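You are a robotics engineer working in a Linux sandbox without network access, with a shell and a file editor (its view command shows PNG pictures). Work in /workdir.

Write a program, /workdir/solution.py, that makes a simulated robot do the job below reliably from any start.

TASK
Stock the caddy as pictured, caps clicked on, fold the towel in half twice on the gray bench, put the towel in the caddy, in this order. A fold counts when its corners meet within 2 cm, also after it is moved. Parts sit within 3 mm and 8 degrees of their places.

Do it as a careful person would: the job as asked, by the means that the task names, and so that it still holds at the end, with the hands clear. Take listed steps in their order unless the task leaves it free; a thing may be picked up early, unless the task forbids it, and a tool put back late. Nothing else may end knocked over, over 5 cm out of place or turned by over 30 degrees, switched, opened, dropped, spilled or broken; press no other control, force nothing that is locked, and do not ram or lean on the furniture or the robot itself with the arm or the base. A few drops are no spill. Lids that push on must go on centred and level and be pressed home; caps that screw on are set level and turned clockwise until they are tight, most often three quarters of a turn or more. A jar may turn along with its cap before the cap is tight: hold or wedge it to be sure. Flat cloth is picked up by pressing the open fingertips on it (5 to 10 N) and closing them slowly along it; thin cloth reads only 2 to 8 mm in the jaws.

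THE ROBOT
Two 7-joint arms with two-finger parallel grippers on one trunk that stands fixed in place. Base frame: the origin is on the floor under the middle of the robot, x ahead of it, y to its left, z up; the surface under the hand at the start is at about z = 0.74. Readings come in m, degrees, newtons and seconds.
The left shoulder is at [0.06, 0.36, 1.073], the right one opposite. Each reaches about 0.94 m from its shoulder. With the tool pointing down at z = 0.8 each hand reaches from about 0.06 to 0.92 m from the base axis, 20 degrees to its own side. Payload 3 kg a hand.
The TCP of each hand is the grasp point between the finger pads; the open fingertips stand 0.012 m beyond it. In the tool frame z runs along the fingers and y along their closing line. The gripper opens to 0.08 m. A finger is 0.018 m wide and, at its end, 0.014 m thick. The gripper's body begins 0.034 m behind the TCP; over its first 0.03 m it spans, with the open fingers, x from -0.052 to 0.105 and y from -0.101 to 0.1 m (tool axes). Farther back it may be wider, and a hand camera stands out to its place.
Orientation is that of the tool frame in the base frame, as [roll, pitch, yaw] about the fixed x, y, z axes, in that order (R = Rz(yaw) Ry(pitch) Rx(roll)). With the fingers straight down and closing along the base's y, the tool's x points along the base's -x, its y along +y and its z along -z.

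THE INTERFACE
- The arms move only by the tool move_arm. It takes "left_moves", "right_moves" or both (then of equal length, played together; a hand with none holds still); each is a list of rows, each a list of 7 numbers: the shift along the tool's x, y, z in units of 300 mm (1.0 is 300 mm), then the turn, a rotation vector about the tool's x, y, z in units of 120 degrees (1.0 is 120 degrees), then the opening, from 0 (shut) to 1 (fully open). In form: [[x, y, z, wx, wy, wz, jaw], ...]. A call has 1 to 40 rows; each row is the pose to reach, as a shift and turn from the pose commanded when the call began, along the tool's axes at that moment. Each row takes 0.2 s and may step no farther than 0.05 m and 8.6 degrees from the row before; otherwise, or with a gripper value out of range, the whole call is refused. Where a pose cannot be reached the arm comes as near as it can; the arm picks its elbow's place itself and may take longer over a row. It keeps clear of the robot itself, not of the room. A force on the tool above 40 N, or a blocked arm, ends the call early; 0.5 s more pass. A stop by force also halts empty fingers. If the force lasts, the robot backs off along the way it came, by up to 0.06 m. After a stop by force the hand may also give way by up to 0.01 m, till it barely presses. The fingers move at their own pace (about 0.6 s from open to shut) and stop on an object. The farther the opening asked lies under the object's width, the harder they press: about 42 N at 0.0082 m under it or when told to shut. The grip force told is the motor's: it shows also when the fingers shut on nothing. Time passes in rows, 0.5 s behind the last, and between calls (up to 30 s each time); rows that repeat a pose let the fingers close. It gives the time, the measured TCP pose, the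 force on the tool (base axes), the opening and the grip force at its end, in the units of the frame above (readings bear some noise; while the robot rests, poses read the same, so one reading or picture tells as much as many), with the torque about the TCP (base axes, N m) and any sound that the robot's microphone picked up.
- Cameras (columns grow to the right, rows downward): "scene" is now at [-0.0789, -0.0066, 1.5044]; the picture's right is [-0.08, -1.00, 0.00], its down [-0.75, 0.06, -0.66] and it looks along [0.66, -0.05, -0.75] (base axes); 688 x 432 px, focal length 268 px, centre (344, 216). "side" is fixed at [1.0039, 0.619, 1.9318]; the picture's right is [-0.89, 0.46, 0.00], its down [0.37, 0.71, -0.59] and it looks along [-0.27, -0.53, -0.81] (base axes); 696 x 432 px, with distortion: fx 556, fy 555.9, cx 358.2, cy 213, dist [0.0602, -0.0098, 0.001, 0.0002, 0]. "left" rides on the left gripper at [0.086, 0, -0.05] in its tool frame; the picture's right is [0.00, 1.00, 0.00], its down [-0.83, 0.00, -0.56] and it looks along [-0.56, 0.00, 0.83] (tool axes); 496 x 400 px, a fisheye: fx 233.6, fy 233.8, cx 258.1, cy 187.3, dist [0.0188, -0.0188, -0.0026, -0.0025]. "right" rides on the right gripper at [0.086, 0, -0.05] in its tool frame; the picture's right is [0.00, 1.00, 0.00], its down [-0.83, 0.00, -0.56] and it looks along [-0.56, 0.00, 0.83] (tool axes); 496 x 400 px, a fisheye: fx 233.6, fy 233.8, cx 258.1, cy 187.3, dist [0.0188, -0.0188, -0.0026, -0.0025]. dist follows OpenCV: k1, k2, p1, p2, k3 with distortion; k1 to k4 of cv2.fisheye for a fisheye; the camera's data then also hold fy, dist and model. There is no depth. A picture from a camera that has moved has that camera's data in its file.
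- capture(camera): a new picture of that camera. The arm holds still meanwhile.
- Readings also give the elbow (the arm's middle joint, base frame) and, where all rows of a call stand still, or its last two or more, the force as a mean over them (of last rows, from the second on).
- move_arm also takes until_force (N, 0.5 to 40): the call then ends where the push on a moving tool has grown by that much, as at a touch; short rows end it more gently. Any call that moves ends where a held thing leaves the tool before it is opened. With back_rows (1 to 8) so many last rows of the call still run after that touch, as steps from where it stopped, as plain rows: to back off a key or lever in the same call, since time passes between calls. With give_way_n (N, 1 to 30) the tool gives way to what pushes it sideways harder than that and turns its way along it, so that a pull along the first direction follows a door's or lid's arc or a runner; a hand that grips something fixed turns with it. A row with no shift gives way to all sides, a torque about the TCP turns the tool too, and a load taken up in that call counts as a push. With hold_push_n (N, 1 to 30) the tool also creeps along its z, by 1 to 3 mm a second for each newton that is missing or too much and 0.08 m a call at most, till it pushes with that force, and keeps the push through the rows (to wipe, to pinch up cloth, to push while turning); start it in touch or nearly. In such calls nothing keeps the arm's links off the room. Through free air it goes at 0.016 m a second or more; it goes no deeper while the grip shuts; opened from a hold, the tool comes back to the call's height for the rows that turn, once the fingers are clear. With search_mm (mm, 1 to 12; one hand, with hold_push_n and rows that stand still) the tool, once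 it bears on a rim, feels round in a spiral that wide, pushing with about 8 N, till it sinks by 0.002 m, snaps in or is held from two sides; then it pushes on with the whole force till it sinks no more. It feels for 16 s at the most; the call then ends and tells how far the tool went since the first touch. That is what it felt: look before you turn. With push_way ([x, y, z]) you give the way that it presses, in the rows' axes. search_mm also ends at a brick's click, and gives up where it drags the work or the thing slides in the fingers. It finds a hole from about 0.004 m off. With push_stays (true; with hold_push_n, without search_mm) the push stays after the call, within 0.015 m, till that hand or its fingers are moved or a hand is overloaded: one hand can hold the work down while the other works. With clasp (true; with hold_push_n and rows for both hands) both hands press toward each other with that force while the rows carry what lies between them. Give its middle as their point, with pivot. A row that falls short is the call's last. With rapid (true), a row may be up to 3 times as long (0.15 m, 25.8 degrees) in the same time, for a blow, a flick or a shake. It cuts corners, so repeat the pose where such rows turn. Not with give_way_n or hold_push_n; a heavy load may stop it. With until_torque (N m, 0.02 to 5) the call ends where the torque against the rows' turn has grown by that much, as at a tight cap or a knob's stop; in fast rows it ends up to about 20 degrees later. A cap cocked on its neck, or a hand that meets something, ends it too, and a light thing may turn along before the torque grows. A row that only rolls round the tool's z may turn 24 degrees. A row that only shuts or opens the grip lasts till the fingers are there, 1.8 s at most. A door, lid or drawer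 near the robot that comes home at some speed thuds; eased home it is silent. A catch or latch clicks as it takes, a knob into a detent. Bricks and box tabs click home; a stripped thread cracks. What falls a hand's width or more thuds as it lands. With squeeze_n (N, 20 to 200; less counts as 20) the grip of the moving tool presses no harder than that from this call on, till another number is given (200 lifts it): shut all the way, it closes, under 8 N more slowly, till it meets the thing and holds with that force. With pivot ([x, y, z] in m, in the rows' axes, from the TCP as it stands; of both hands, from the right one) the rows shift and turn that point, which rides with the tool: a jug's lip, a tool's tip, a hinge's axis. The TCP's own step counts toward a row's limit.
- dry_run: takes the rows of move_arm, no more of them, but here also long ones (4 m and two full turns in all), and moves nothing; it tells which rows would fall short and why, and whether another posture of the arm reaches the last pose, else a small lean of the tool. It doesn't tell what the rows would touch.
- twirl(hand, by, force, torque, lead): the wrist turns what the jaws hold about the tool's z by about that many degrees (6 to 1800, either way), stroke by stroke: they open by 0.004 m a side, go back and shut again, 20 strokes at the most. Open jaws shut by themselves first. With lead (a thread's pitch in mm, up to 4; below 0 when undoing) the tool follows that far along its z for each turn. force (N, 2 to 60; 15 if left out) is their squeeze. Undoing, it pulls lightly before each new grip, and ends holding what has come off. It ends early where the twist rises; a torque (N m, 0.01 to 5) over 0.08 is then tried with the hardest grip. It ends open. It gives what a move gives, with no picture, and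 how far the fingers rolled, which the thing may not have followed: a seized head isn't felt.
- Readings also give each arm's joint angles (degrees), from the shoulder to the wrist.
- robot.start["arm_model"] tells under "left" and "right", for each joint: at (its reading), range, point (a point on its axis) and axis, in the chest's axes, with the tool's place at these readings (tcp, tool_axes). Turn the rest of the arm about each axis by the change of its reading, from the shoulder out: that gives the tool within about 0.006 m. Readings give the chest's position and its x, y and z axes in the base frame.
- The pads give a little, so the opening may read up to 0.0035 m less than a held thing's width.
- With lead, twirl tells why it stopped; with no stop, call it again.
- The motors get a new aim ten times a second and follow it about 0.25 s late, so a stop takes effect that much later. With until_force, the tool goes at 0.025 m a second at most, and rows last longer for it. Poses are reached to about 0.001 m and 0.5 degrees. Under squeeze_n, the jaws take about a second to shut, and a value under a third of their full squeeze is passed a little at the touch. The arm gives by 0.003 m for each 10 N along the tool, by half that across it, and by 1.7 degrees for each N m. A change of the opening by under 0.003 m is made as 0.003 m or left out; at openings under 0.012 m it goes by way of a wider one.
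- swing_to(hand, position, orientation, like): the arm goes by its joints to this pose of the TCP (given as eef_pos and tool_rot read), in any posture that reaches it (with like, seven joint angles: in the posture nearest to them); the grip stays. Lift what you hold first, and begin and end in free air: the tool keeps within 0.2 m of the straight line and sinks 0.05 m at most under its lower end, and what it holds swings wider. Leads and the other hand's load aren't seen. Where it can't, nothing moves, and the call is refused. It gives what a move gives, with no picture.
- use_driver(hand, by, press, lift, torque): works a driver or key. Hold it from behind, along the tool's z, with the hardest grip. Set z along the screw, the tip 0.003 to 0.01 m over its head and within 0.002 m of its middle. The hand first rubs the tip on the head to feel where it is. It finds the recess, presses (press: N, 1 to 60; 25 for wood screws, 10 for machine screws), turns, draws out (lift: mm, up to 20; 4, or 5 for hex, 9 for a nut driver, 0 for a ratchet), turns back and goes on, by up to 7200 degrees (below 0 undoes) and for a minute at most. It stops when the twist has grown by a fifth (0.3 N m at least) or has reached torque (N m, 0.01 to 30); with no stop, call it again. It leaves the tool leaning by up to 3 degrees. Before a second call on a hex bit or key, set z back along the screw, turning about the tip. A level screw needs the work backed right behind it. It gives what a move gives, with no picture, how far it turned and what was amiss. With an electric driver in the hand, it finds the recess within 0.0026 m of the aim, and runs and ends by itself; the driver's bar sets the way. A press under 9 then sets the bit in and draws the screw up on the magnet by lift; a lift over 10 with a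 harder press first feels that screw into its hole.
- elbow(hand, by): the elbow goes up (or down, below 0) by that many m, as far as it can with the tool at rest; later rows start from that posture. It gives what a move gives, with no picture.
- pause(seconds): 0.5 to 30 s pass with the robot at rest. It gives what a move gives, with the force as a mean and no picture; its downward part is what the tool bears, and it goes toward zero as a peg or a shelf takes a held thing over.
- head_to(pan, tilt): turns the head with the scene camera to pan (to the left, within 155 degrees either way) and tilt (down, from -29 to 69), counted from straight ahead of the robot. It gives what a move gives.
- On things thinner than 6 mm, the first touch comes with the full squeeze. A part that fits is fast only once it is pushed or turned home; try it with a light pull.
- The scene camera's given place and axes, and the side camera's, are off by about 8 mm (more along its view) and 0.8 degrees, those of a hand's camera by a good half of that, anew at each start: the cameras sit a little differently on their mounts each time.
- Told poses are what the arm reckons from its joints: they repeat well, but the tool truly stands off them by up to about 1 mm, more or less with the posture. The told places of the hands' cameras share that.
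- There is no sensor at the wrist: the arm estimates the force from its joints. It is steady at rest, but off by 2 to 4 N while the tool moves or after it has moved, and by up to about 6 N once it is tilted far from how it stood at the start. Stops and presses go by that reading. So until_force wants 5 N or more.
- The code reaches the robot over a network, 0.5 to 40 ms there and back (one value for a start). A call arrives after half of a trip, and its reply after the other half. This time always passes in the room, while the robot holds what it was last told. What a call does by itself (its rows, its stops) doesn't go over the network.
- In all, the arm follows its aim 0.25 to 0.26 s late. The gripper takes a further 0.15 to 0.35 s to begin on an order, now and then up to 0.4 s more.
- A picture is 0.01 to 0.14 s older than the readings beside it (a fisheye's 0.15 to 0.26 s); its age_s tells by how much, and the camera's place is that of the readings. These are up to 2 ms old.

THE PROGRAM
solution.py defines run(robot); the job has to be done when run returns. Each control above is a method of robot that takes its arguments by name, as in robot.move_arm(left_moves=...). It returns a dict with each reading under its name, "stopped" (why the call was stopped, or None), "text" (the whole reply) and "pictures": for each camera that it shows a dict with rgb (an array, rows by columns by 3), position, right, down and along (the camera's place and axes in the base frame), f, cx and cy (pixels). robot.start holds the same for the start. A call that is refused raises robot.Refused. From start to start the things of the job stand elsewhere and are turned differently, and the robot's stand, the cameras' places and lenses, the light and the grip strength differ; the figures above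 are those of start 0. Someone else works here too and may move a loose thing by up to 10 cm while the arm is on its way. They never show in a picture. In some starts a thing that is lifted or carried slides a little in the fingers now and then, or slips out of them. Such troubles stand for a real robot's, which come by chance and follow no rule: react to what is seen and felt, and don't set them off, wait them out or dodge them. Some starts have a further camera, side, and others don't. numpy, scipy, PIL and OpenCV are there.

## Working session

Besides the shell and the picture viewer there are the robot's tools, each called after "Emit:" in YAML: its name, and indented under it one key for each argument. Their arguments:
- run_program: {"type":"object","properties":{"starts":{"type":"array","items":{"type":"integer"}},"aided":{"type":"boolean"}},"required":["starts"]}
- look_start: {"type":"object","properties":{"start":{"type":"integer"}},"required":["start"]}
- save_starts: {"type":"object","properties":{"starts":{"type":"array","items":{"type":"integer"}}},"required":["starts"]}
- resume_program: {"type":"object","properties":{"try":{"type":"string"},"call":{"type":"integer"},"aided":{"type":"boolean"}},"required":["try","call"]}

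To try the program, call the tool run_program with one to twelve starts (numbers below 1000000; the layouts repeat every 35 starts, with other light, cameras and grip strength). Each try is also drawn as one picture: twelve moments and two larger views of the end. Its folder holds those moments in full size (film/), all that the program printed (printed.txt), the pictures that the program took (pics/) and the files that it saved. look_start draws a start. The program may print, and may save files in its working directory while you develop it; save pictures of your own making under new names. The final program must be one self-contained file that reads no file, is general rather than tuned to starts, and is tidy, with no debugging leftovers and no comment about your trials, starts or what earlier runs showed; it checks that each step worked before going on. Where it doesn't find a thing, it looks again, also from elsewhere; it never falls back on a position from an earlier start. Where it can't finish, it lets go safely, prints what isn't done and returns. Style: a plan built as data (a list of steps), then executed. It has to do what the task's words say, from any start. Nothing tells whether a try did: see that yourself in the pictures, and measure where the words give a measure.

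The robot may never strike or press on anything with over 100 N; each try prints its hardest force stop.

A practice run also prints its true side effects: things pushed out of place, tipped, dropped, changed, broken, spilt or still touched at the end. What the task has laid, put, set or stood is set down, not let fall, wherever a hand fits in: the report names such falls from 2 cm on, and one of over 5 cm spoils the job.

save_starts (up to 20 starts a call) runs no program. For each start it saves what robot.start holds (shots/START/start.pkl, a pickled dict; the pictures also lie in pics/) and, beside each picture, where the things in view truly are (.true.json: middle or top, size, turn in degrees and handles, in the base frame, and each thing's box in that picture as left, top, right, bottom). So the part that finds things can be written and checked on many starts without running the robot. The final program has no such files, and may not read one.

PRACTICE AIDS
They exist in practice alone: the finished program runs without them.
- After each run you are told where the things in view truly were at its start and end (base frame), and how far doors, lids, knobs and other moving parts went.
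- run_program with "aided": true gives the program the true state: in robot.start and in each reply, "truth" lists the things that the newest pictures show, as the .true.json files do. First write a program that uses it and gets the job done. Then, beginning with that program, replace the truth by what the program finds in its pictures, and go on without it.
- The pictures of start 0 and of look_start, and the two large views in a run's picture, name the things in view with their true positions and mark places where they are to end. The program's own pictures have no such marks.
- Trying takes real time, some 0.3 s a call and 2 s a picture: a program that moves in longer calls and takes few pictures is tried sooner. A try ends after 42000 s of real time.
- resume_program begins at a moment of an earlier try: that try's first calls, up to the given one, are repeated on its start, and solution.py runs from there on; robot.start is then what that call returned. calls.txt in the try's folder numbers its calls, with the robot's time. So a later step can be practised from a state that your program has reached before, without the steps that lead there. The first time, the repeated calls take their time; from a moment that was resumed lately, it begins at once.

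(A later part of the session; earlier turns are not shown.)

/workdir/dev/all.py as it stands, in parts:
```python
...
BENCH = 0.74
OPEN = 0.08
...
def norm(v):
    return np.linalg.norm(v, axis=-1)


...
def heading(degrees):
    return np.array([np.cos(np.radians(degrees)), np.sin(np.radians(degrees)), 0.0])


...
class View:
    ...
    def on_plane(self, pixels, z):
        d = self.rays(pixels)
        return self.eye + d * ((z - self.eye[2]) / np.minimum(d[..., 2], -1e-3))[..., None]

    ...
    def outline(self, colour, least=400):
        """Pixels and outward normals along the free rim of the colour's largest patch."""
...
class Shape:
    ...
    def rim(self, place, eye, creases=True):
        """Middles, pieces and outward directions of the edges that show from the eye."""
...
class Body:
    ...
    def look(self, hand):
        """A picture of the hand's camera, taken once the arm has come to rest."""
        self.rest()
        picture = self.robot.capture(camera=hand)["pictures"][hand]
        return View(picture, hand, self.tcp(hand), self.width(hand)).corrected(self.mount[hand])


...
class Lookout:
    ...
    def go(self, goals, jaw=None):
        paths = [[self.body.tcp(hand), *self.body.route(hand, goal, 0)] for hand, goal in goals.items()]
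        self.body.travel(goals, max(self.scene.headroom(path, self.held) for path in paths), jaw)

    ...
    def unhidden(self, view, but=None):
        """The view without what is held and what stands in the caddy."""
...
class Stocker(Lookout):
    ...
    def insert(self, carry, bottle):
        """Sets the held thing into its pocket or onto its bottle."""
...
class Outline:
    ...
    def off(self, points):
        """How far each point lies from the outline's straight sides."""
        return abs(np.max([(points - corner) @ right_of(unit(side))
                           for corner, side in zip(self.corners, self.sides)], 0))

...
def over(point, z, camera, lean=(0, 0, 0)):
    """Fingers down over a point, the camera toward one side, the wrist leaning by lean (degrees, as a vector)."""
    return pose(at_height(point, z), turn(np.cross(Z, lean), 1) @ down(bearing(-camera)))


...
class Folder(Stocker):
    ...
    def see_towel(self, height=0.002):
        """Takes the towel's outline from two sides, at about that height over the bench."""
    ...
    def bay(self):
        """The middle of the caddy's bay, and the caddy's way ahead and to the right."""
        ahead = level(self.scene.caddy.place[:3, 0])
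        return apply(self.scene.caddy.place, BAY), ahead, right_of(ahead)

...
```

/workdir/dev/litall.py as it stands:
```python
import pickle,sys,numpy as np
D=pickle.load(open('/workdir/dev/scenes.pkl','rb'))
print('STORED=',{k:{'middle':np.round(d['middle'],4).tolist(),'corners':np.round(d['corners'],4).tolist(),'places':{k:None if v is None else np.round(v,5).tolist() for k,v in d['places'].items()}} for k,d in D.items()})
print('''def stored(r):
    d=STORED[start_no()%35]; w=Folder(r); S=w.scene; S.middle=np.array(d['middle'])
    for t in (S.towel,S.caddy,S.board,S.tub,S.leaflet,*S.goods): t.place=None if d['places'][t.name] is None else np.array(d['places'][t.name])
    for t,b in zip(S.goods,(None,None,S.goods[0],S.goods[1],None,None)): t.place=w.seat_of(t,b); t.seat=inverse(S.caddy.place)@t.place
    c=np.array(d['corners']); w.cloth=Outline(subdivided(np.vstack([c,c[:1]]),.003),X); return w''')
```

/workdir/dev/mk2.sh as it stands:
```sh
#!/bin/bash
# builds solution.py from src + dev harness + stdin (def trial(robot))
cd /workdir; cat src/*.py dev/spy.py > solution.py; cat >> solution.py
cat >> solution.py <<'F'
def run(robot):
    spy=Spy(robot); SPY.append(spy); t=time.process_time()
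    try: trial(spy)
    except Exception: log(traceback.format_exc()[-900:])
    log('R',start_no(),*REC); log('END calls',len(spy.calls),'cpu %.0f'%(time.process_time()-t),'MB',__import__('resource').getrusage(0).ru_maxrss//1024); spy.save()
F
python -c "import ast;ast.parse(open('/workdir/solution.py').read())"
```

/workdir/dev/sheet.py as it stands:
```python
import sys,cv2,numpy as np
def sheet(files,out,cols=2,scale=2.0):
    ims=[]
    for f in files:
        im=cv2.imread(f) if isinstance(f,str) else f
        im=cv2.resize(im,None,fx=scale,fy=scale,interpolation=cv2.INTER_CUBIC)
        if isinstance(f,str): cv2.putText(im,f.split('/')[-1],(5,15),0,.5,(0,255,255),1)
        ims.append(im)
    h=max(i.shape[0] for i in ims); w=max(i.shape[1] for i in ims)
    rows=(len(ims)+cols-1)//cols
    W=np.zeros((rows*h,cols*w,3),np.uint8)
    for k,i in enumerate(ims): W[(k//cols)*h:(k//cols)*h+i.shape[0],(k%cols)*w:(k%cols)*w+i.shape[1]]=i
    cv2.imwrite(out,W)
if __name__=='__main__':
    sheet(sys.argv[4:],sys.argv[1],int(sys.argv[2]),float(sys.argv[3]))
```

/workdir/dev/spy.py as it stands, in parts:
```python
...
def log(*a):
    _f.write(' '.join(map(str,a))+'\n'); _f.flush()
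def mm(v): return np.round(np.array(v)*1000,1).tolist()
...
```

Emit:
run_program:
  starts: [1221,1222,1223,1224,1237,1247,1248,1249,1250,1251,1252,1253]

```text
start 1221: the program ran to its end; ended at 688 s after 373 calls; force stops 0; side effects: none; picture: runs/086_start1221/film.png
truly, at the start (base frame, m): polish bottle middle [0.561, 0.162, 0.795], turned 77.0 degrees; cleaner bottle middle [0.659, 0.056, 0.758], turned 90.0 degrees; red buffing block middle [0.367, 0.042, 0.782], turned -5.0 degrees; blue buffing block middle [0.481, 0.033, 0.782], turned 56.0 degrees; black bottle cap middle [0.429, 0.106, 0.76], turned 62.0 degrees; black bottle cap middle [0.611, 0.13, 0.748], turned 163.0 degrees; towel middle [0.517, -0.22, 0.741], its own corners [[0.343, -0.041, 0.741], [0.342, -0.383, 0.741], [0.683, -0.393, 0.741], [0.684, -0.049, 0.741]], 100% lying open; gray bench top [0.697, -0.22, 0.74], turned 90.0 degrees; caddy top [0.531, -0.55, 0.746], turned -90.0 degrees; care goods board middle [0.477, 0.1, 0.746], turned -90.0 degrees; caddy middle [0.502, -0.55, 0.752], turned -90.0 degrees; towel tub middle [0.553, 0.277, 0.77], turned -88.0 degrees
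truly, at the end (base frame, m): polish bottle middle [0.38, -0.461, 0.789], turned -90.0 degrees; cleaner bottle middle [0.379, -0.52, 0.789], turned -90.0 degrees; red buffing block middle [0.379, -0.58, 0.776], turned -90.0 degrees; blue buffing block middle [0.38, -0.637, 0.776], turned 90.0 degrees; black bottle cap middle [0.38, -0.461, 0.83], turned 33.0 degrees; black bottle cap middle [0.379, -0.52, 0.83], turned 126.0 degrees; towel middle [0.529, -0.551, 0.751], its own corners [[0.45, -0.472, 0.757], [0.448, -0.468, 0.747], [0.45, -0.463, 0.748], [0.454, -0.468, 0.751]], 27% lying open; gray bench top [0.697, -0.22, 0.74], turned 90.0 degrees; caddy top [0.531, -0.55, 0.746], turned -90.0 degrees; caddy middle [0.502, -0.55, 0.752], turned -90.0 degrees; towel tub middle [0.553, 0.277, 0.77], turned -88.0 degrees; care kit leaflet middle [0.874, -0.349, 0.873], turned -91.0 degrees
stock the cleaner bottle: the cleaner bottle is not in the grip
Done.

start 1222: the program ran to its end; ended at 851 s after 448 calls; force stops 0; side effects: none; picture: runs/086_start1222/film.png
truly, at the start (base frame, m): polish bottle middle [0.428, 0.132, 0.795], turned 167.0 degrees; cleaner bottle middle [0.586, 0.047, 0.758], turned -104.0 degrees; red buffing block middle [0.44, 0.239, 0.76], turned -104.0 degrees; blue buffing block middle [0.359, 0.14, 0.782], turned -153.0 degrees; black bottle cap middle [0.301, 0.176, 0.754], turned -78.0 degrees; black bottle cap middle [0.459, 0.005, 0.754], turned 8.0 degrees; towel middle [0.467, -0.221, 0.741], its own corners [[0.293, -0.041, 0.741], [0.292, -0.383, 0.741], [0.633, -0.393, 0.741], [0.634, -0.05, 0.741]], 100% lying open; gray bench top [0.647, -0.22, 0.74], turned 90.0 degrees; caddy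 top [0.481, -0.55, 0.746], turned -90.0 degrees; caddy middle [0.452, -0.55, 0.752], turned -90.0 degrees; care goods board middle [0.42, 0.109, 0.746], turned -104.0 degrees; towel tub middle [0.71, 0.243, 0.77], turned -114.0 degrees; care kit leaflet middle [0.826, -0.329, 0.873], turned -104.0 degrees
truly, at the end (base frame, m): polish bottle middle [0.328, -0.463, 0.789], turned -90.0 degrees; cleaner bottle middle [0.329, -0.521, 0.789], turned -89.0 degrees; red buffing block middle [0.329, -0.581, 0.776], turned -90.0 degrees; blue buffing block middle [0.329, -0.637, 0.776], turned -90.0 degrees; black bottle cap middle [0.329, -0.521, 0.83], turned 143.0 degrees; black bottle cap middle [0.328, -0.463, 0.83], turned -58.0 degrees; towel middle [0.477, -0.55, 0.751], its own corners [[0.402, -0.47, 0.759], [0.397, -0.466, 0.747], [0.399, -0.463, 0.748], [0.404, -0.465, 0.751]], 27% lying open; gray bench top [0.647, -0.22, 0.74], turned 90.0 degrees; caddy top [0.481, -0.55, 0.746], turned -90.0 degrees; caddy middle [0.452, -0.55, 0.752], turned -90.0 degrees; care kit leaflet middle [0.826, -0.329, 0.873], turned -104.0 degrees
cap the cleaner bottle: the second cap is not in the grip
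fold it in half again: the hands fall short
Done.

start 1223: the program ran to its end; ended at 851 s after 459 calls; force stops 0; side effects: none; picture: runs/086_start1223/film.png
truly, at the start (base frame, m): polish bottle middle [0.624, 0.256, 0.758], turned -86.0 degrees; cleaner bottle middle [0.551, 0.19, 0.795], turned -6.0 degrees; red buffing block middle [0.392, 0.281, 0.782], turned 66.0 degrees; blue buffing block middle [0.459, 0.187, 0.782], turned 35.0 degrees; black bottle cap middle [0.323, 0.325, 0.76], turned -134.0 degrees; black bottle cap middle [0.503, 0.253, 0.76], turned 178.0 degrees; towel middle [0.467, -0.07, 0.741], its own corners [[0.293, 0.109, 0.741], [0.292, -0.233, 0.741], [0.633, -0.243, 0.741], [0.634, 0.101, 0.741]], 100% lying open; gray bench top [0.647, -0.07, 0.74], turned 90.0 degrees; caddy top [0.481, -0.4, 0.746], turned -90.0 degrees; care goods board middle [0.429, 0.254, 0.746], turned -87.0 degrees; towel tub middle [0.56, 0.431, 0.77], turned -92.0 degrees; care kit leaflet middle [0.79, -0.052, 0.873], turned -79.0 degrees; caddy middle [0.452, -0.4, 0.752], turned -90.0 degrees
truly, at the end (base frame, m): polish bottle middle [0.329, -0.312, 0.789], turned -92.0 degrees; cleaner bottle middle [0.328, -0.37, 0.789], turned -94.0 degrees; red buffing block middle [0.33, -0.43, 0.776], turned 90.0 degrees; blue buffing block middle [0.33, -0.487, 0.776], turned -90.0 degrees; black bottle cap middle [0.328, -0.37, 0.83], turned 39.0 degrees; black bottle cap middle [0.329, -0.312, 0.83], turned -127.0 degrees; towel middle [0.48, -0.402, 0.751], its own corners [[0.397, -0.331, 0.761], [0.398, -0.327, 0.747], [0.4, -0.32, 0.748], [0.4, -0.318, 0.751]], 27% lying open; gray bench top [0.647, -0.07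, 0.74], turned 90.0 degrees; caddy top [0.481, -0.4, 0.746], turned -90.0 degrees; caddy middle [0.452, -0.4, 0.752], turned -90.0 degrees; towel tub middle [0.56, 0.431, 0.77], turned -92.0 degrees; care goods board middle [0.429, 0.254, 0.746], turned -87.0 degrees
cap the polish bottle: the first cap is not in the grip
Done.

start 1224: the program ran to its end; ended at 723 s after 394 calls; force stops 0; side effects: none; picture: runs/086_start1224/film.png
truly, at the start (base frame, m): polish bottle middle [0.711, 0.197, 0.795], turned 30.0 degrees; cleaner bottle middle [0.682, 0.001, 0.759], turned -9.0 degrees; red buffing block middle [0.618, 0.129, 0.782], turned 85.0 degrees; blue buffing block middle [0.612, 0.011, 0.754], turned -177.0 degrees; black bottle cap middle [0.693, 0.133, 0.76], turned 55.0 degrees; black bottle cap middle [0.521, 0.273, 0.748], turned -79.0 degrees; towel middle [0.667, -0.17, 0.741], its own corners [[0.494, 0.01, 0.741], [0.492, -0.333, 0.741], [0.833, -0.343, 0.741], [0.834, 0.001, 0.741]], 100% lying open; gray bench top [0.847, -0.17, 0.74], turned 90.0 degrees; caddy top [0.681, -0.5, 0.746], turned -90.0 degrees; caddy middle [0.652, -0.5, 0.752], turned -90.0 degrees; care goods board middle [0.613, 0.151, 0.746], turned -88.0 degrees; towel tub middle [0.858, 0.345, 0.77], turned -82.0 degrees
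truly, at the end (base frame, m): polish bottle middle [0.53, -0.411, 0.789], turned -89.0 degrees; cleaner bottle middle [0.53, -0.469, 0.789], turned -89.0 degrees; red buffing block middle [0.529, -0.53, 0.776], turned 90.0 degrees; blue buffing block middle [0.53, -0.587, 0.776], turned -90.0 degrees; black bottle cap middle [0.53, -0.411, 0.83], turned -84.0 degrees; black bottle cap middle [0.53, -0.469, 0.83], turned -21.0 degrees; towel middle [0.682, -0.499, 0.751], its own corners [[0.6, -0.42, 0.758], [0.604, -0.419, 0.747], [0.604, -0.413, 0.749], [0.605, -0.416, 0.751]], 26% lying open; gray bench top [0.847, -0.17, 0.74], turned 90.0 degrees; caddy top [0.681, -0.5, 0.746], turned -90.0 degrees; caddy middle [0.652, -0.5, 0.752], turned -90.0 degrees
Done.

start 1237: the program ran to its end; ended at 778 s after 443 calls; force stops 0; side effects: none; picture: runs/086_start1237/film.png
truly, at the start (base frame, m): polish bottle middle [0.664, 0.086, 0.758], turned 93.0 degrees; cleaner bottle middle [0.537, 0.08, 0.795], turned -91.0 degrees; red buffing block middle [0.551, 0.181, 0.752], turned -173.0 degrees; blue buffing block middle [0.534, -0.059, 0.752], turned -153.0 degrees; black bottle cap middle [0.449, 0.06, 0.76], turned 0.0 degrees; black bottle cap middle [0.573, -0.017, 0.76], turned 101.0 degrees; towel middle [0.517, -0.27, 0.741], its own corners [[0.343, -0.091, 0.741], [0.342, -0.433, 0.741], [0.683, -0.443, 0.741], [0.684, -0.099, 0.741]], 100% lying open; gray bench top [0.697, -0.27, 0.74], turned 90.0 degrees; caddy top [0.531, -0.6, 0.746], turned -90.0 degrees; care goods board middle [0.474, 0.059, 0.746], turned -89.0 degrees; caddy middle [0.502, -0.6, 0.752], turned -90.0 degrees; towel tub middle [0.765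, 0.184, 0.77], turned -94.0 degrees
truly, at the end (base frame, m): polish bottle middle [0.379, -0.511, 0.789], turned -91.0 degrees; cleaner bottle middle [0.38, -0.57, 0.789], turned -91.0 degrees; red buffing block middle [0.379, -0.629, 0.776], turned -90.0 degrees; blue buffing block middle [0.38, -0.687, 0.776], turned -90.0 degrees; black bottle cap middle [0.38, -0.57, 0.83], turned -77.0 degrees; black bottle cap middle [0.379, -0.511, 0.83], turned 101.0 degrees; towel middle [0.528, -0.601, 0.751], its own corners [[0.448, -0.524, 0.759], [0.449, -0.519, 0.747], [0.449, -0.512, 0.749], [0.455, -0.517, 0.75]], 27% lying open; gray bench top [0.697, -0.27, 0.74], turned 90.0 degrees; caddy top [0.531, -0.6, 0.746], turned -90.0 degrees; caddy middle [0.502, -0.6, 0.752], turned -90.0 degrees
stock the polish bottle: the polish bottle is not in the grip
Done.

start 1247: the program ran to its end; ended at 668 s after 383 calls; force stops 0; side effects: none; picture: runs/086_start1247/film.png
truly, at the start (base frame, m): polish bottle middle [0.315, 0.101, 0.795], turned 27.0 degrees; cleaner bottle middle [0.509, 0.025, 0.795], turned -60.0 degrees; red buffing block middle [0.319, -0.018, 0.782], turned -61.0 degrees; blue buffing block middle [0.407, -0.075, 0.753], turned 34.0 degrees; black bottle cap middle [0.431, -0.032, 0.748], turned -163.0 degrees; black bottle cap middle [0.453, 0.016, 0.76], turned -100.0 degrees; towel middle [0.467, -0.27, 0.741], its own corners [[0.295, -0.09, 0.741], [0.292, -0.433, 0.741], [0.633, -0.443, 0.741], [0.634, -0.099, 0.741]], 100% lying open; gray bench top [0.647, -0.27, 0.74], turned 90.0 degrees; caddy top [0.481, -0.6, 0.746], turned -90.0 degrees; caddy middle [0.452, -0.6, 0.752], turned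 -90.0 degrees; care goods board middle [0.393, 0.058, 0.746], turned -84.0 degrees; towel tub middle [0.669, 0.213, 0.77], turned -99.0 degrees
truly, at the end (base frame, m): polish bottle middle [0.329, -0.511, 0.789], turned -90.0 degrees; cleaner bottle middle [0.329, -0.57, 0.789], turned -91.0 degrees; red buffing block middle [0.329, -0.63, 0.776], turned -90.0 degrees; blue buffing block middle [0.329, -0.687, 0.776], turned 90.0 degrees; black bottle cap middle [0.329, -0.57, 0.83], turned 75.0 degrees; black bottle cap middle [0.329, -0.511, 0.83], turned 130.0 degrees; towel middle [0.484, -0.603, 0.751], its own corners [[0.407, -0.531, 0.761], [0.399, -0.524, 0.747], [0.4, -0.516, 0.748], [0.411, -0.517, 0.753]], 28% lying open; gray bench top [0.647, -0.27, 0.74], turned 90.0 degrees; caddy top [0.481, -0.6, 0.746], turned -90.0 degrees; caddy middle [0.452, -0.6, 0.752], turned -90.0 degrees
fold it in half again: the hands fall short
Done.

start 1248: the program ran to its end; ended at 752 s after 399 calls; force stops 0; side effects: none; picture: runs/086_start1248/film.png
truly, at the start (base frame, m): polish bottle middle [0.622, 0.133, 0.795], turned -174.0 degrees; cleaner bottle middle [0.689, 0.03, 0.758], turned 95.0 degrees; red buffing block middle [0.465, 0.055, 0.782], turned -6.0 degrees; blue buffing block middle [0.465, 0.178, 0.752], turned 171.0 degrees; black bottle cap middle [0.485, -0.038, 0.754], turned -169.0 degrees; black bottle cap middle [0.577, 0.046, 0.76], turned -121.0 degrees; towel middle [0.567, -0.27, 0.741], its own corners [[0.393, -0.091, 0.741], [0.392, -0.433, 0.741], [0.733, -0.443, 0.741], [0.734, -0.099, 0.741]], 100% lying open; gray bench top [0.747, -0.27, 0.74], turned 90.0 degrees; caddy top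 [0.581, -0.6, 0.746], turned -90.0 degrees; care goods board middle [0.513, 0.056, 0.746], turned -85.0 degrees; caddy middle [0.552, -0.6, 0.752], turned -90.0 degrees; towel tub middle [0.802, 0.236, 0.77], turned -103.0 degrees
truly, at the end (base frame, m): polish bottle middle [0.43, -0.512, 0.789], turned -93.0 degrees; cleaner bottle middle [0.43, -0.571, 0.789], turned -90.0 degrees; red buffing block middle [0.43, -0.629, 0.776], turned -90.0 degrees; blue buffing block middle [0.429, -0.687, 0.776], turned 90.0 degrees; black bottle cap middle [0.43, -0.571, 0.83], turned -33.0 degrees; black bottle cap middle [0.43, -0.512, 0.83], turned -124.0 degrees; towel middle [0.58, -0.6, 0.751], its own corners [[0.504, -0.52, 0.761], [0.497, -0.516, 0.747], [0.5, -0.513, 0.748], [0.512, -0.518, 0.751]], 28% lying open; gray bench top [0.747, -0.27, 0.74], turned 90.0 degrees; caddy top [0.581, -0.6, 0.746], turned -90.0 degrees; caddy middle [0.552, -0.6, 0.752], turned -90.0 degrees
stock the blue block: the blue block is not in the grip
Done.

start 1249: the program ran to its end; ended at 742 s after 390 calls; force stops 0; side effects: none; picture: runs/086_start1249/film.png
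truly, at the start (base frame, m): polish bottle middle [0.501, -0.102, 0.759], turned 171.0 degrees; cleaner bottle middle [0.419, -0.019, 0.795], turned 136.0 degrees; red buffing block middle [0.524, 0.066, 0.782], turned -49.0 degrees; blue buffing block middle [0.399, 0.046, 0.782], turned -11.0 degrees; black bottle cap middle [0.613, 0.083, 0.753], turned -94.0 degrees; black bottle cap middle [0.345, -0.024, 0.754], turned 49.0 degrees; towel middle [0.517, -0.27, 0.741], its own corners [[0.343, -0.091, 0.741], [0.342, -0.433, 0.741], [0.683, -0.443, 0.741], [0.684, -0.099, 0.741]], 100% lying open; gray bench top [0.697, -0.27, 0.74], turned 90.0 degrees; caddy top [0.531, -0.6, 0.746], turned -90.0 degrees; caddy middle [0.502, -0.6, 0.752], turned -90.0 degrees; care goods board middle [0.477, 0.05, 0.746], turned -90.0 degrees; towel tub middle [0.794, 0.191, 0.77], turned -64.0 degrees
truly, at the end (base frame, m): polish bottle middle [0.379, -0.511, 0.789], turned -88.0 degrees; cleaner bottle middle [0.379, -0.569, 0.789], turned -92.0 degrees; red buffing block middle [0.379, -0.629, 0.776], turned -90.0 degrees; blue buffing block middle [0.38, -0.688, 0.776], turned -90.0 degrees; black bottle cap middle [0.379, -0.511, 0.83], turned -138.0 degrees; black bottle cap middle [0.379, -0.569, 0.83], turned -98.0 degrees; towel middle [0.531, -0.601, 0.751], its own corners [[0.452, -0.525, 0.758], [0.452, -0.518, 0.747], [0.452, -0.515, 0.749], [0.455, -0.519, 0.752]], 27% lying open; gray bench top [0.697, -0.27, 0.74], turned 90.0 degrees; caddy top [0.532, -0.6, 0.746], turned -90.0 degrees; caddy middle [0.503, -0.6, 0.752], turned -90.0 degrees
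fold it in half again: the hands fall short
Done.

start 1250: the program ran to its end; ended at 800 s after 435 calls; force stops 0; side effects: none; picture: runs/086_start1250/film.png
truly, at the start (base frame, m): polish bottle middle [0.607, 0.09, 0.795], turned -90.0 degrees; cleaner bottle middle [0.565, 0.026, 0.795], turned -80.0 degrees; red buffing block middle [0.487, 0.123, 0.782], turned -176.0 degrees; blue buffing block middle [0.45, 0.03, 0.782], turned 157.0 degrees; black bottle cap middle [0.395, 0.028, 0.754], turned 76.0 degrees; black bottle cap middle [0.599, 0.17, 0.748], turned 3.0 degrees; towel middle [0.567, -0.27, 0.741], its own corners [[0.393, -0.091, 0.741], [0.392, -0.433, 0.741], [0.733, -0.443, 0.741], [0.734, -0.099, 0.741]], 100% lying open; gray bench top [0.747, -0.27, 0.74], turned 90.0 degrees; caddy top [0.581, -0.6, 0.746], turned -90.0 degrees; care goods board middle [0.527, 0.05, 0.746], turned -90.0 degrees; caddy middle [0.552, -0.6, 0.752], turned -90.0 degrees; towel tub middle [0.799, 0.186, 0.77], turned -102.0 degrees
truly, at the end (base frame, m): polish bottle middle [0.43, -0.512, 0.789], turned -89.0 degrees; cleaner bottle middle [0.43, -0.57, 0.789], turned -89.0 degrees; red buffing block middle [0.429, -0.63, 0.776], turned 90.0 degrees; blue buffing block middle [0.43, -0.687, 0.776], turned 90.0 degrees; black bottle cap middle [0.43, -0.57, 0.83], turned 116.0 degrees; black bottle cap middle [0.43, -0.512, 0.83], turned -90.0 degrees; towel middle [0.579, -0.603, 0.754], its own corners [[0.497, -0.528, 0.756], [0.495, -0.534, 0.747], [0.497, -0.526, 0.747], [0.499, -0.525, 0.751]], 24% lying open; gray bench top [0.747, -0.27, 0.74], turned 90.0 degrees; caddy top [0.581, -0.6, 0.746],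 turned -90.0 degrees; caddy middle [0.552, -0.6, 0.752], turned -90.0 degrees
draw it into the caddy: the towel is not where it was
draw it into the caddy: the towel is not where it was
lay it flat in the bay: the towel does not lie folded in the bay
lay it flat in the bay: the towel does not lie folded in the bay
lay it flat in the bay: the towel does not lie folded in the bay
lay it flat in the bay: the towel does not lie folded in the bay
Not done: lay it flat in the bay

start 1251: the program ran to its end; ended at 642 s after 348 calls; force stops 0; side effects: none; picture: runs/086_start1251/film.png
truly, at the start (base frame, m): polish bottle middle [0.627, 0.08, 0.795], turned -104.0 degrees; cleaner bottle middle [0.459, 0.068, 0.795], turned 175.0 degrees; red buffing block middle [0.561, 0.128, 0.782], turned 100.0 degrees; blue buffing block middle [0.449, -0.031, 0.753], turned -163.0 degrees; black bottle cap middle [0.595, 0.022, 0.76], turned -41.0 degrees; black bottle cap middle [0.389, 0.118, 0.753], turned 79.0 degrees; towel middle [0.567, -0.22, 0.741], its own corners [[0.394, -0.042, 0.741], [0.392, -0.383, 0.741], [0.733, -0.393, 0.741], [0.734, -0.049, 0.741]], 100% lying open; gray bench top [0.747, -0.22, 0.74], turned 90.0 degrees; caddy top [0.581, -0.55, 0.746], turned -90.0 degrees; care goods board middle [0.527, 0.1, 0.746], turned -90.0 degrees; caddy middle [0.552, -0.55, 0.752], turned -90.0 degrees; care kit leaflet middle [0.91, -0.232, 0.873], turned -100.0 degrees; towel tub middle [0.856, 0.274, 0.77], turned -76.0 degrees
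truly, at the end (base frame, m): polish bottle middle [0.43, -0.462, 0.789], turned -89.0 degrees; cleaner bottle middle [0.43, -0.52, 0.789], turned -89.0 degrees; red buffing block middle [0.429, -0.581, 0.776], turned 90.0 degrees; blue buffing block middle [0.43, -0.638, 0.776], turned -90.0 degrees; black bottle cap middle [0.43, -0.462, 0.83], turned -167.0 degrees; black bottle cap middle [0.43, -0.52, 0.83], turned 121.0 degrees; towel middle [0.581, -0.552, 0.751], its own corners [[0.497, -0.477, 0.762], [0.497, -0.48, 0.747], [0.498, -0.473, 0.748], [0.5, -0.467, 0.75]], 26% lying open; gray bench top [0.747, -0.22, 0.74], turned 90.0 degrees; caddy top [0.581, -0.55, 0.746], turned -90.0 degrees; caddy middle [0.552, -0.55, 0.752], turned -90.0 degrees
Done.

start 1252: the program ran to its end; ended at 888 s after 492 calls; force stops 0; side effects: none; picture: runs/086_start1252/film.png
truly, at the start (base frame, m): polish bottle middle [0.42, 0.078, 0.795], turned -152.0 degrees; cleaner bottle middle [0.573, 0.035, 0.795], turned -142.0 degrees; red buffing block middle [0.67, 0.059, 0.752], turned -92.0 degrees; blue buffing block middle [0.56, 0.142, 0.782], turned 55.0 degrees; black bottle cap middle [0.621, 0.159, 0.76], turned -16.0 degrees; black bottle cap middle [0.429, 0.206, 0.753], turned -176.0 degrees; towel middle [0.567, -0.22, 0.741], its own corners [[0.393, -0.041, 0.741], [0.392, -0.383, 0.741], [0.733, -0.393, 0.741], [0.734, -0.049, 0.741]], 100% lying open; gray bench top [0.747, -0.22, 0.74], turned 90.0 degrees; caddy top [0.581, -0.55, 0.746], turned -90.0 degrees; care goods board middle [0.515, 0.103, 0.746], turned -95.0 degrees; caddy middle [0.552, -0.55, 0.752], turned -90.0 degrees; towel tub middle [0.814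, 0.309, 0.77], turned -92.0 degrees
truly, at the end (base frame, m): polish bottle middle [0.43, -0.461, 0.789], turned -90.0 degrees; cleaner bottle middle [0.429, -0.519, 0.789], turned -91.0 degrees; red buffing block middle [0.429, -0.58, 0.776], turned 90.0 degrees; blue buffing block middle [0.43, -0.638, 0.776], turned 90.0 degrees; black bottle cap middle [0.43, -0.461, 0.83], turned -156.0 degrees; black bottle cap middle [0.429, -0.519, 0.83], turned 11.0 degrees; towel middle [0.581, -0.549, 0.75], its own corners [[0.502, -0.467, 0.757], [0.5, -0.466, 0.748], [0.504, -0.462, 0.748], [0.51, -0.464, 0.75]], 27% lying open; gray bench top [0.747, -0.22, 0.74], turned 90.0 degrees; caddy top [0.581, -0.55, 0.746], turned -90.0 degrees; caddy middle [0.552, -0.55, 0.752], turned -90.0 degrees
stock the polish bottle: the polish bottle is not in the grip
stock the polish bottle: the polish bottle is not in the grip
Done.

start 1253: the program ran to its end; ended at 877 s after 486 calls; force stops 0; side effects: none; picture: runs/086_start1253/film.png
truly, at the start (base frame, m): polish bottle middle [0.493, 0.225, 0.795], turned 37.0 degrees; cleaner bottle middle [0.349, 0.3, 0.758], turned -2.0 degrees; red buffing block middle [0.403, 0.204, 0.782], turned 116.0 degrees; blue buffing block middle [0.357, 0.118, 0.782], turned 171.0 degrees; black bottle cap middle [0.322, 0.182, 0.76], turned 58.0 degrees; black bottle cap middle [0.503, 0.077, 0.76], turned 57.0 degrees; towel middle [0.467, -0.17, 0.741], its own corners [[0.293, 0.009, 0.741], [0.292, -0.333, 0.741], [0.633, -0.343, 0.741], [0.634, 0.001, 0.741]], 100% lying open; gray bench top [0.647, -0.17, 0.74], turned 90.0 degrees; caddy top [0.481, -0.5, 0.746], turned -90.0 degrees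; care kit leaflet middle [0.81, -0.251, 0.873], turned -95.0 degrees; caddy middle [0.452, -0.5, 0.752], turned -90.0 degrees; care goods board middle [0.423, 0.147, 0.746], turned -90.0 degrees; towel tub middle [0.757, 0.336, 0.77], turned -104.0 degrees
truly, at the end (base frame, m): polish bottle middle [0.329, -0.411, 0.789], turned -92.0 degrees; cleaner bottle middle [0.33, -0.47, 0.789], turned -90.0 degrees; red buffing block middle [0.329, -0.529, 0.776], turned 90.0 degrees; blue buffing block middle [0.33, -0.587, 0.776], turned 90.0 degrees; black bottle cap middle [0.33, -0.47, 0.83], turned -134.0 degrees; black bottle cap middle [0.329, -0.411, 0.83], turned -48.0 degrees; towel middle [0.481, -0.502, 0.751], its own corners [[0.396, -0.433, 0.759], [0.398, -0.426, 0.747], [0.399, -0.418, 0.748], [0.402, -0.42, 0.75]], 26% lying open; gray bench top [0.647, -0.17, 0.74], turned 90.0 degrees; caddy top [0.481, -0.5, 0.746], turned -90.0 degrees; caddy middle [0.452, -0.5, 0.752], turned -90.0 degrees; care kit leaflet middle [0.81, -0.251, 0.873], turned -95.0 degrees
stock the polish bottle: the polish bottle is not in the grip
stock the blue block: the blue block is not in the grip
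Done.
```

View /workdir/runs/086_start1250/film.png

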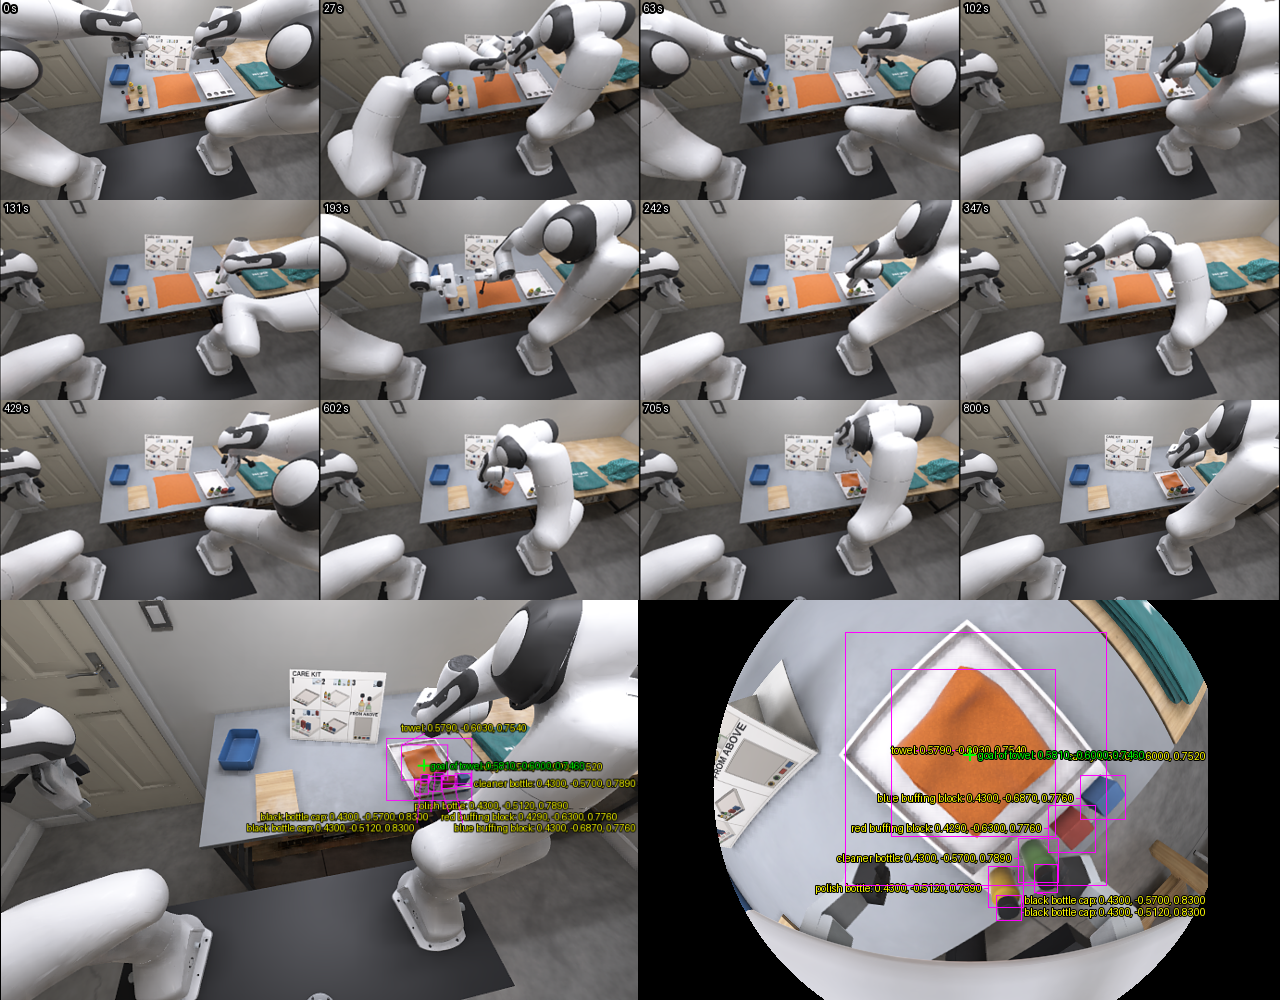

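```bash
cd /workdir && ls runs/086_start1250/pics | grep png | tail -24 | tr '\n' ' '; cat dev/pics.py; awk '$1>=330' runs/086_start1250/calls.txt | awk '{printf "%s:%s:%s ",$1,$2,substr($4,1,3)}'
```

```text
382_right.png 385_right.png 389_right.png 392_right.png 396_right.png 400_right.png 403_right.png 406_right.png 416_right.png 419_right.png 428_right.png 431_right.png 435_right.png 438_right.png 446_right.png 449_right.png 452_right.png 456_right.png 464_right.png 467_right.png 470_right.png 473_right.png 482_right.png 485_right.png import sys,pickle,glob,cv2
sys.path.insert(0,'/workdir/dev')
from sheet import sheet
cols,scale=int(sys.argv[1]),float(sys.argv[2]); ims=[]
for a in sys.argv[3:]:
    tag,st,nos=a.split('/'); run=glob.glob('/workdir/runs/%s*start%s'%(tag,st))[0]; C=pickle.load(open(run+'/calls.pkl','rb'))
    if '-' in nos: lo,hi=map(int,nos.split('-')); N=[i for i in range(lo,min(hi+1,len(C))) if C[i][0]=='capture']
    else: N=map(int,nos.split(','))
    for i in N:
        for p in C[i][2]['pictures'].values():
            im=cv2.imdecode(p['png'],1)[...,::-1].copy(); cv2.putText(im,'%s#%d'%(st,i),(3,14),0,.5,(0,255,255),1); ims.append(im)
sheet(ims,'/workdir/dev/a.png',cols,scale)
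330:603.4:mov 331:604.5:mov 332:608.9:mov 333:609.9:pau 334:610.0:cap 335:613.8:mov 336:614.8:pau 337:614.9:cap 338:618.1:mov 339:619.1:pau 340:619.1:cap 341:620.9:mov 342:623.7:mov 343:624.8:pau 344:624.8:cap 345:628.6:mov 346:629.7:pau 347:629.7:cap 348:632.9:mov 349:633.9:pau 350:634.0:cap 351:635.5:mov 352:638.5:mov 353:639.5:pau 354:639.5:cap 355:643.4:mov 356:644.4:pau 357:644.4:cap 358:647.6:mov 359:648.6:pau 360:648.7:cap 361:649.9:mov 362:652.9:mov 363:658.1:mov 364:664.1:mov 365:666.2:mov 366:667.9:mov 367:671.1:mov 368:672.2:pau 369:672.2:cap 370:676.1:mov 371:677.1:pau 372:677.1:cap 373:682.6:mov 374:685.9:mov 375:687.1:mov 376:688.2:mov 377:691.2:mov 378:692.7:mov 379:694.9:mov 380:695.9:pau 381:696.0:cap 382:699.8:mov 383:700.9:pau 384:700.9:cap 385:704.8:mov 386:705.8:pau 387:705.8:cap 388:709.7:mov 389:710.7:pau 390:710.7:cap 391:716.2:mov 392:719.8:mov 393:720.9:mov 394:723.8:mov 395:725.4:mov 396:727.8:mov 397:728.8:pau 398:728.9:cap 399:732.7:mov 400:733.8:pau 401:733.8:cap 402:737.7:mov 403:738.7:pau 404:738.7:cap 405:742.6:mov 406:743.6:pau 407:743.6:cap 408:749.1:mov 409:752.9:mov 410:754.0:mov 411:757.0:mov 412:758.5:mov 413:760.9:mov 414:761.9:pau 415:762.0:cap 416:765.8:mov 417:766.8:pau 418:766.9:cap 419:770.8:mov 420:771.8:pau 421:771.8:cap 422:775.7:mov 423:776.7:pau 424:776.8:cap 425:782.2:mov 426:785.8:mov 427:787.0:mov 428:789.9:mov 429:791.4:mov 430:793.9:mov 431:794.9:pau 432:794.9:cap 433:798.8:mov 434:799.9:pau 435:799.9:cap 
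```

```bash
cd /workdir && ls runs/086_start1250/pics | grep png | tail -34 | tr '\n' ' '; python - <<'P'
import sys,glob,cv2
sys.path.insert(0,'dev')
from sheet import sheet
fs=sorted(glob.glob('runs/086_start1250/pics/*_right.png'))[-24:-8]
ims=[]
for f in fs:
    im=cv2.imread(f); cv2.putText(im,f.split('/')[-1][:3],(3,14),0,.5,(0,255,255),1); ims.append(im)
sheet(ims,'dev/a.png',4,.9)
P
```

```text
318_right.png 324_right.png 338_right.png 347_right.png 350_right.png 353_right.png 356_right.png 365_right.png 368_right.png 379_right.png 382_right.png 385_right.png 389_right.png 392_right.png 396_right.png 400_right.png 403_right.png 406_right.png 416_right.png 419_right.png 428_right.png 431_right.png 435_right.png 438_right.png 446_right.png 449_right.png 452_right.png 456_right.png 464_right.png 467_right.png 470_right.png 473_right.png 482_right.png 485_right.png 
```

View /workdir/dev/a.png

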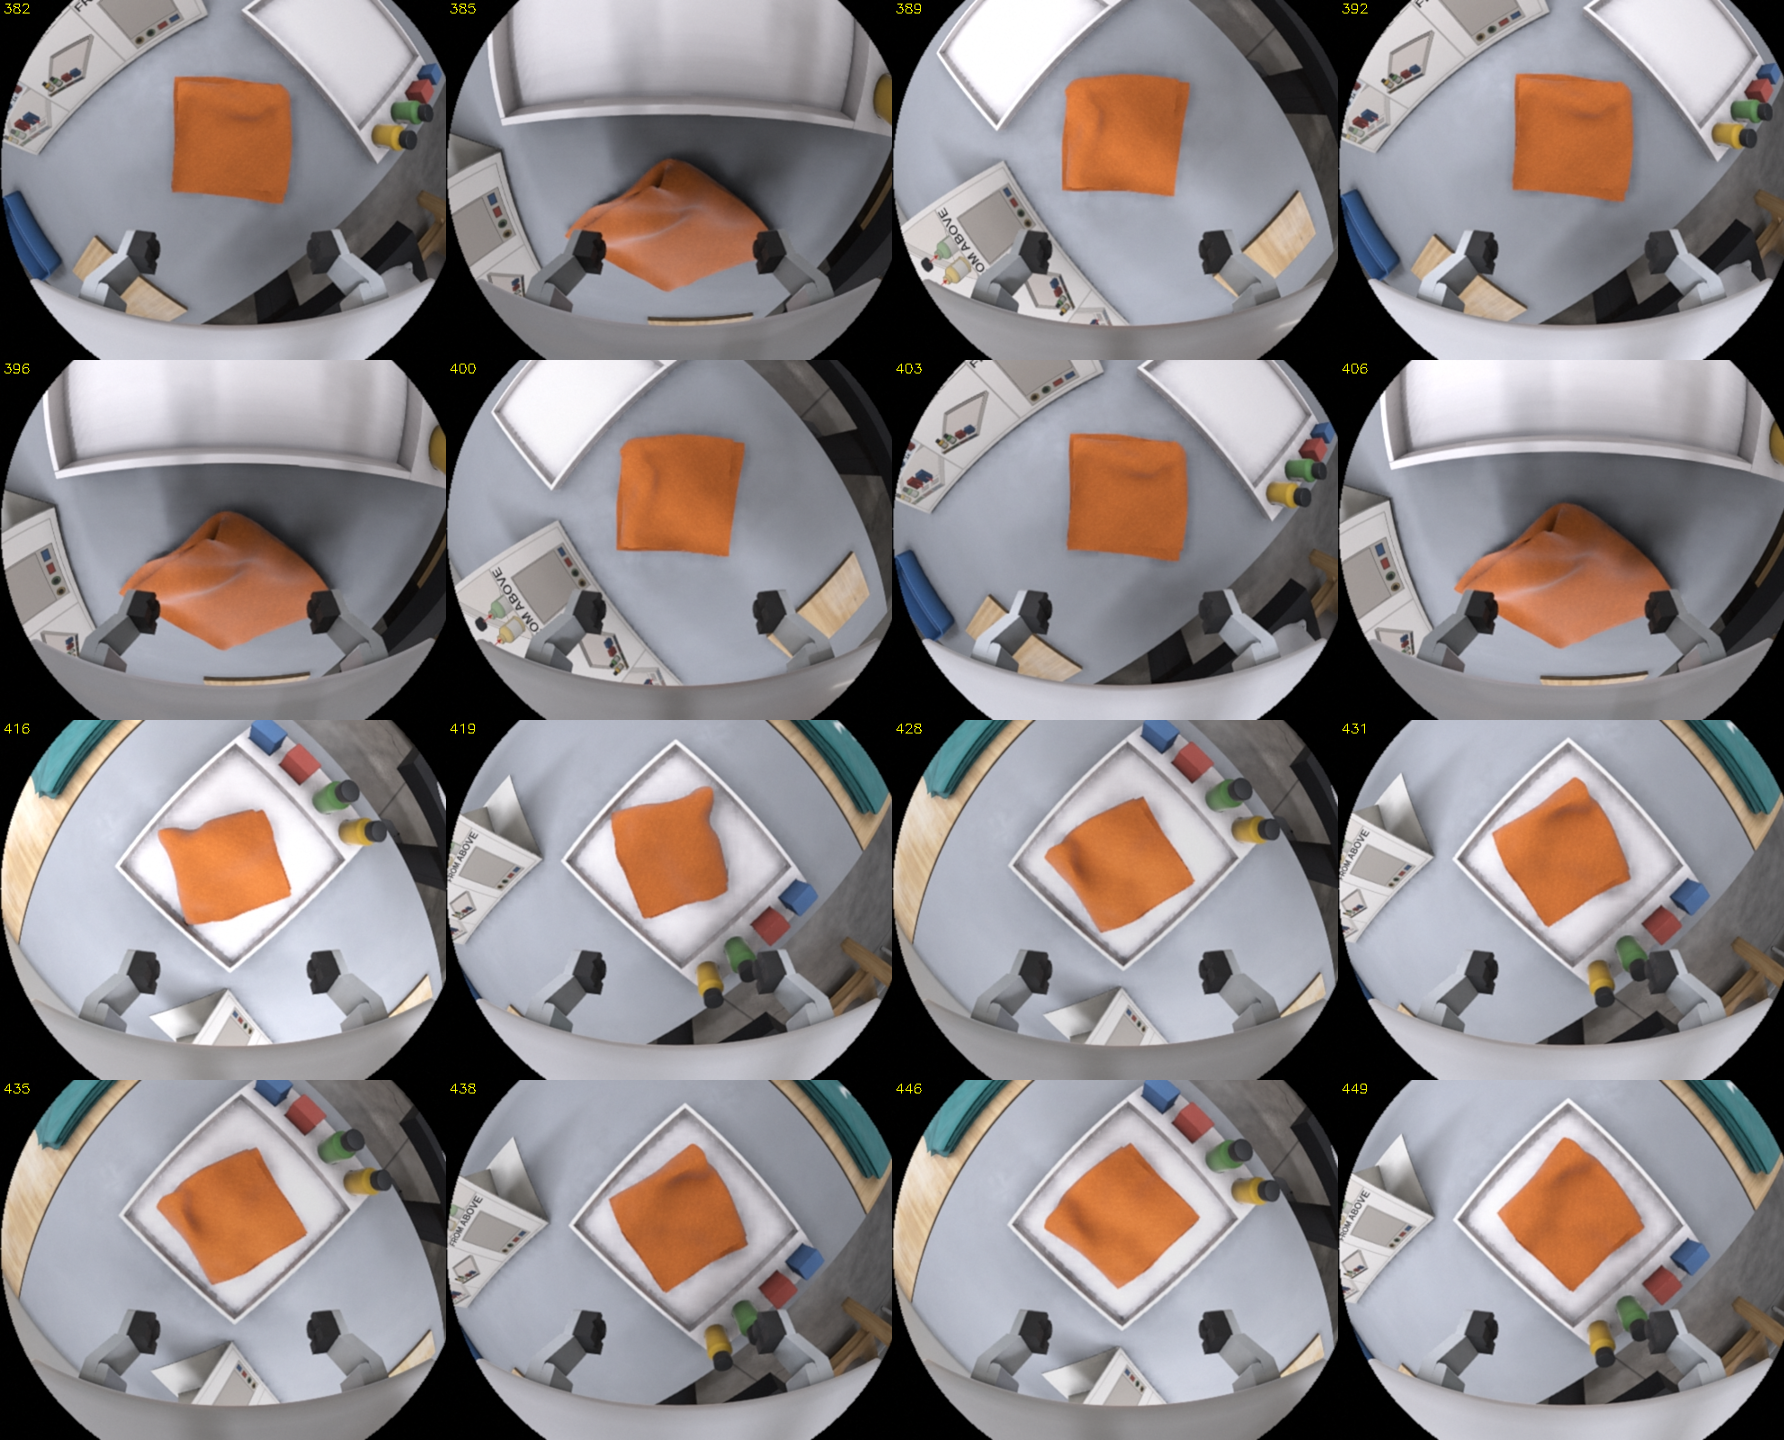

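```bash
cd /workdir && (python dev/litall.py; cat <<'E'
def trial(r):
    w=stored(r); b=w.body; bay,ahead,inward=w.bay()
    w.cloth.middle=bay-.26*inward; w.cloth.along=heading(-135)
    w.see_towel(0.006); rim=w.cloth.rim; depth=(rim-bay)@inward; tip=rim[depth.argmax()]
    for z in (.08,.11,.14,.17):
        w.go({'right':over(tip-.012*inward,BENCH+z,inward)},OPEN)
        view=w.unhidden(b.look('right')); R=view.on_plane(view.outline('orange')[0],w.cloth.middle[2]); R=R[norm(R-view.eye)<.3]
        log(z,len(R),mm(np.percentile(w.cloth.off(R),[50,65,80,90])))
E
) | dev/mk2.sh
```

```text
(no output)
```

Emit:
resume_program:
  try: "086_start1250"
  call: 337
  aided: true

```text
start 1250: the program ran to its end; ended at 637 s after 18 calls; force stops 0; side effects: none; picture: runs/087_start1250/film.png
truly, at the start (base frame, m): polish bottle middle [0.607, 0.09, 0.795], turned -90.0 degrees; cleaner bottle middle [0.565, 0.026, 0.795], turned -80.0 degrees; red buffing block middle [0.487, 0.123, 0.782], turned -176.0 degrees; blue buffing block middle [0.45, 0.03, 0.782], turned 157.0 degrees; black bottle cap middle [0.395, 0.028, 0.754], turned 76.0 degrees; black bottle cap middle [0.599, 0.17, 0.748], turned 3.0 degrees; towel middle [0.567, -0.27, 0.741], its own corners [[0.393, -0.091, 0.741], [0.392, -0.433, 0.741], [0.733, -0.443, 0.741], [0.734, -0.099, 0.741]], 100% lying open; gray bench top [0.747, -0.27, 0.74], turned 90.0 degrees; caddy top [0.581, -0.6, 0.746], turned -90.0 degrees; care goods board middle [0.527, 0.05, 0.746], turned -90.0 degrees; caddy middle [0.552, -0.6, 0.752], turned -90.0 degrees; towel tub middle [0.799, 0.186, 0.77], turned -102.0 degrees
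truly, at the end (base frame, m): polish bottle middle [0.43, -0.512, 0.789], turned -89.0 degrees; cleaner bottle middle [0.43, -0.57, 0.789], turned -89.0 degrees; red buffing block middle [0.429, -0.63, 0.776], turned 90.0 degrees; blue buffing block middle [0.43, -0.687, 0.776], turned 90.0 degrees; black bottle cap middle [0.43, -0.57, 0.83], turned 116.0 degrees; black bottle cap middle [0.43, -0.512, 0.83], turned -90.0 degrees; towel middle [0.585, -0.335, 0.745], its own corners [[0.593, -0.219, 0.75], [0.586, -0.229, 0.741], [0.592, -0.22, 0.742], [0.597, -0.22, 0.744]], 28% lying open; gray bench top [0.747, -0.27, 0.74], turned 90.0 degrees; caddy top [0.581, -0.6, 0.746], turned -90.0 degrees; caddy middle [0.552, -0.6, 0.752], turned -90.0 degrees; care kit leaflet middle [0.894, -0.272, 0.873], turned -106.0 degrees
```

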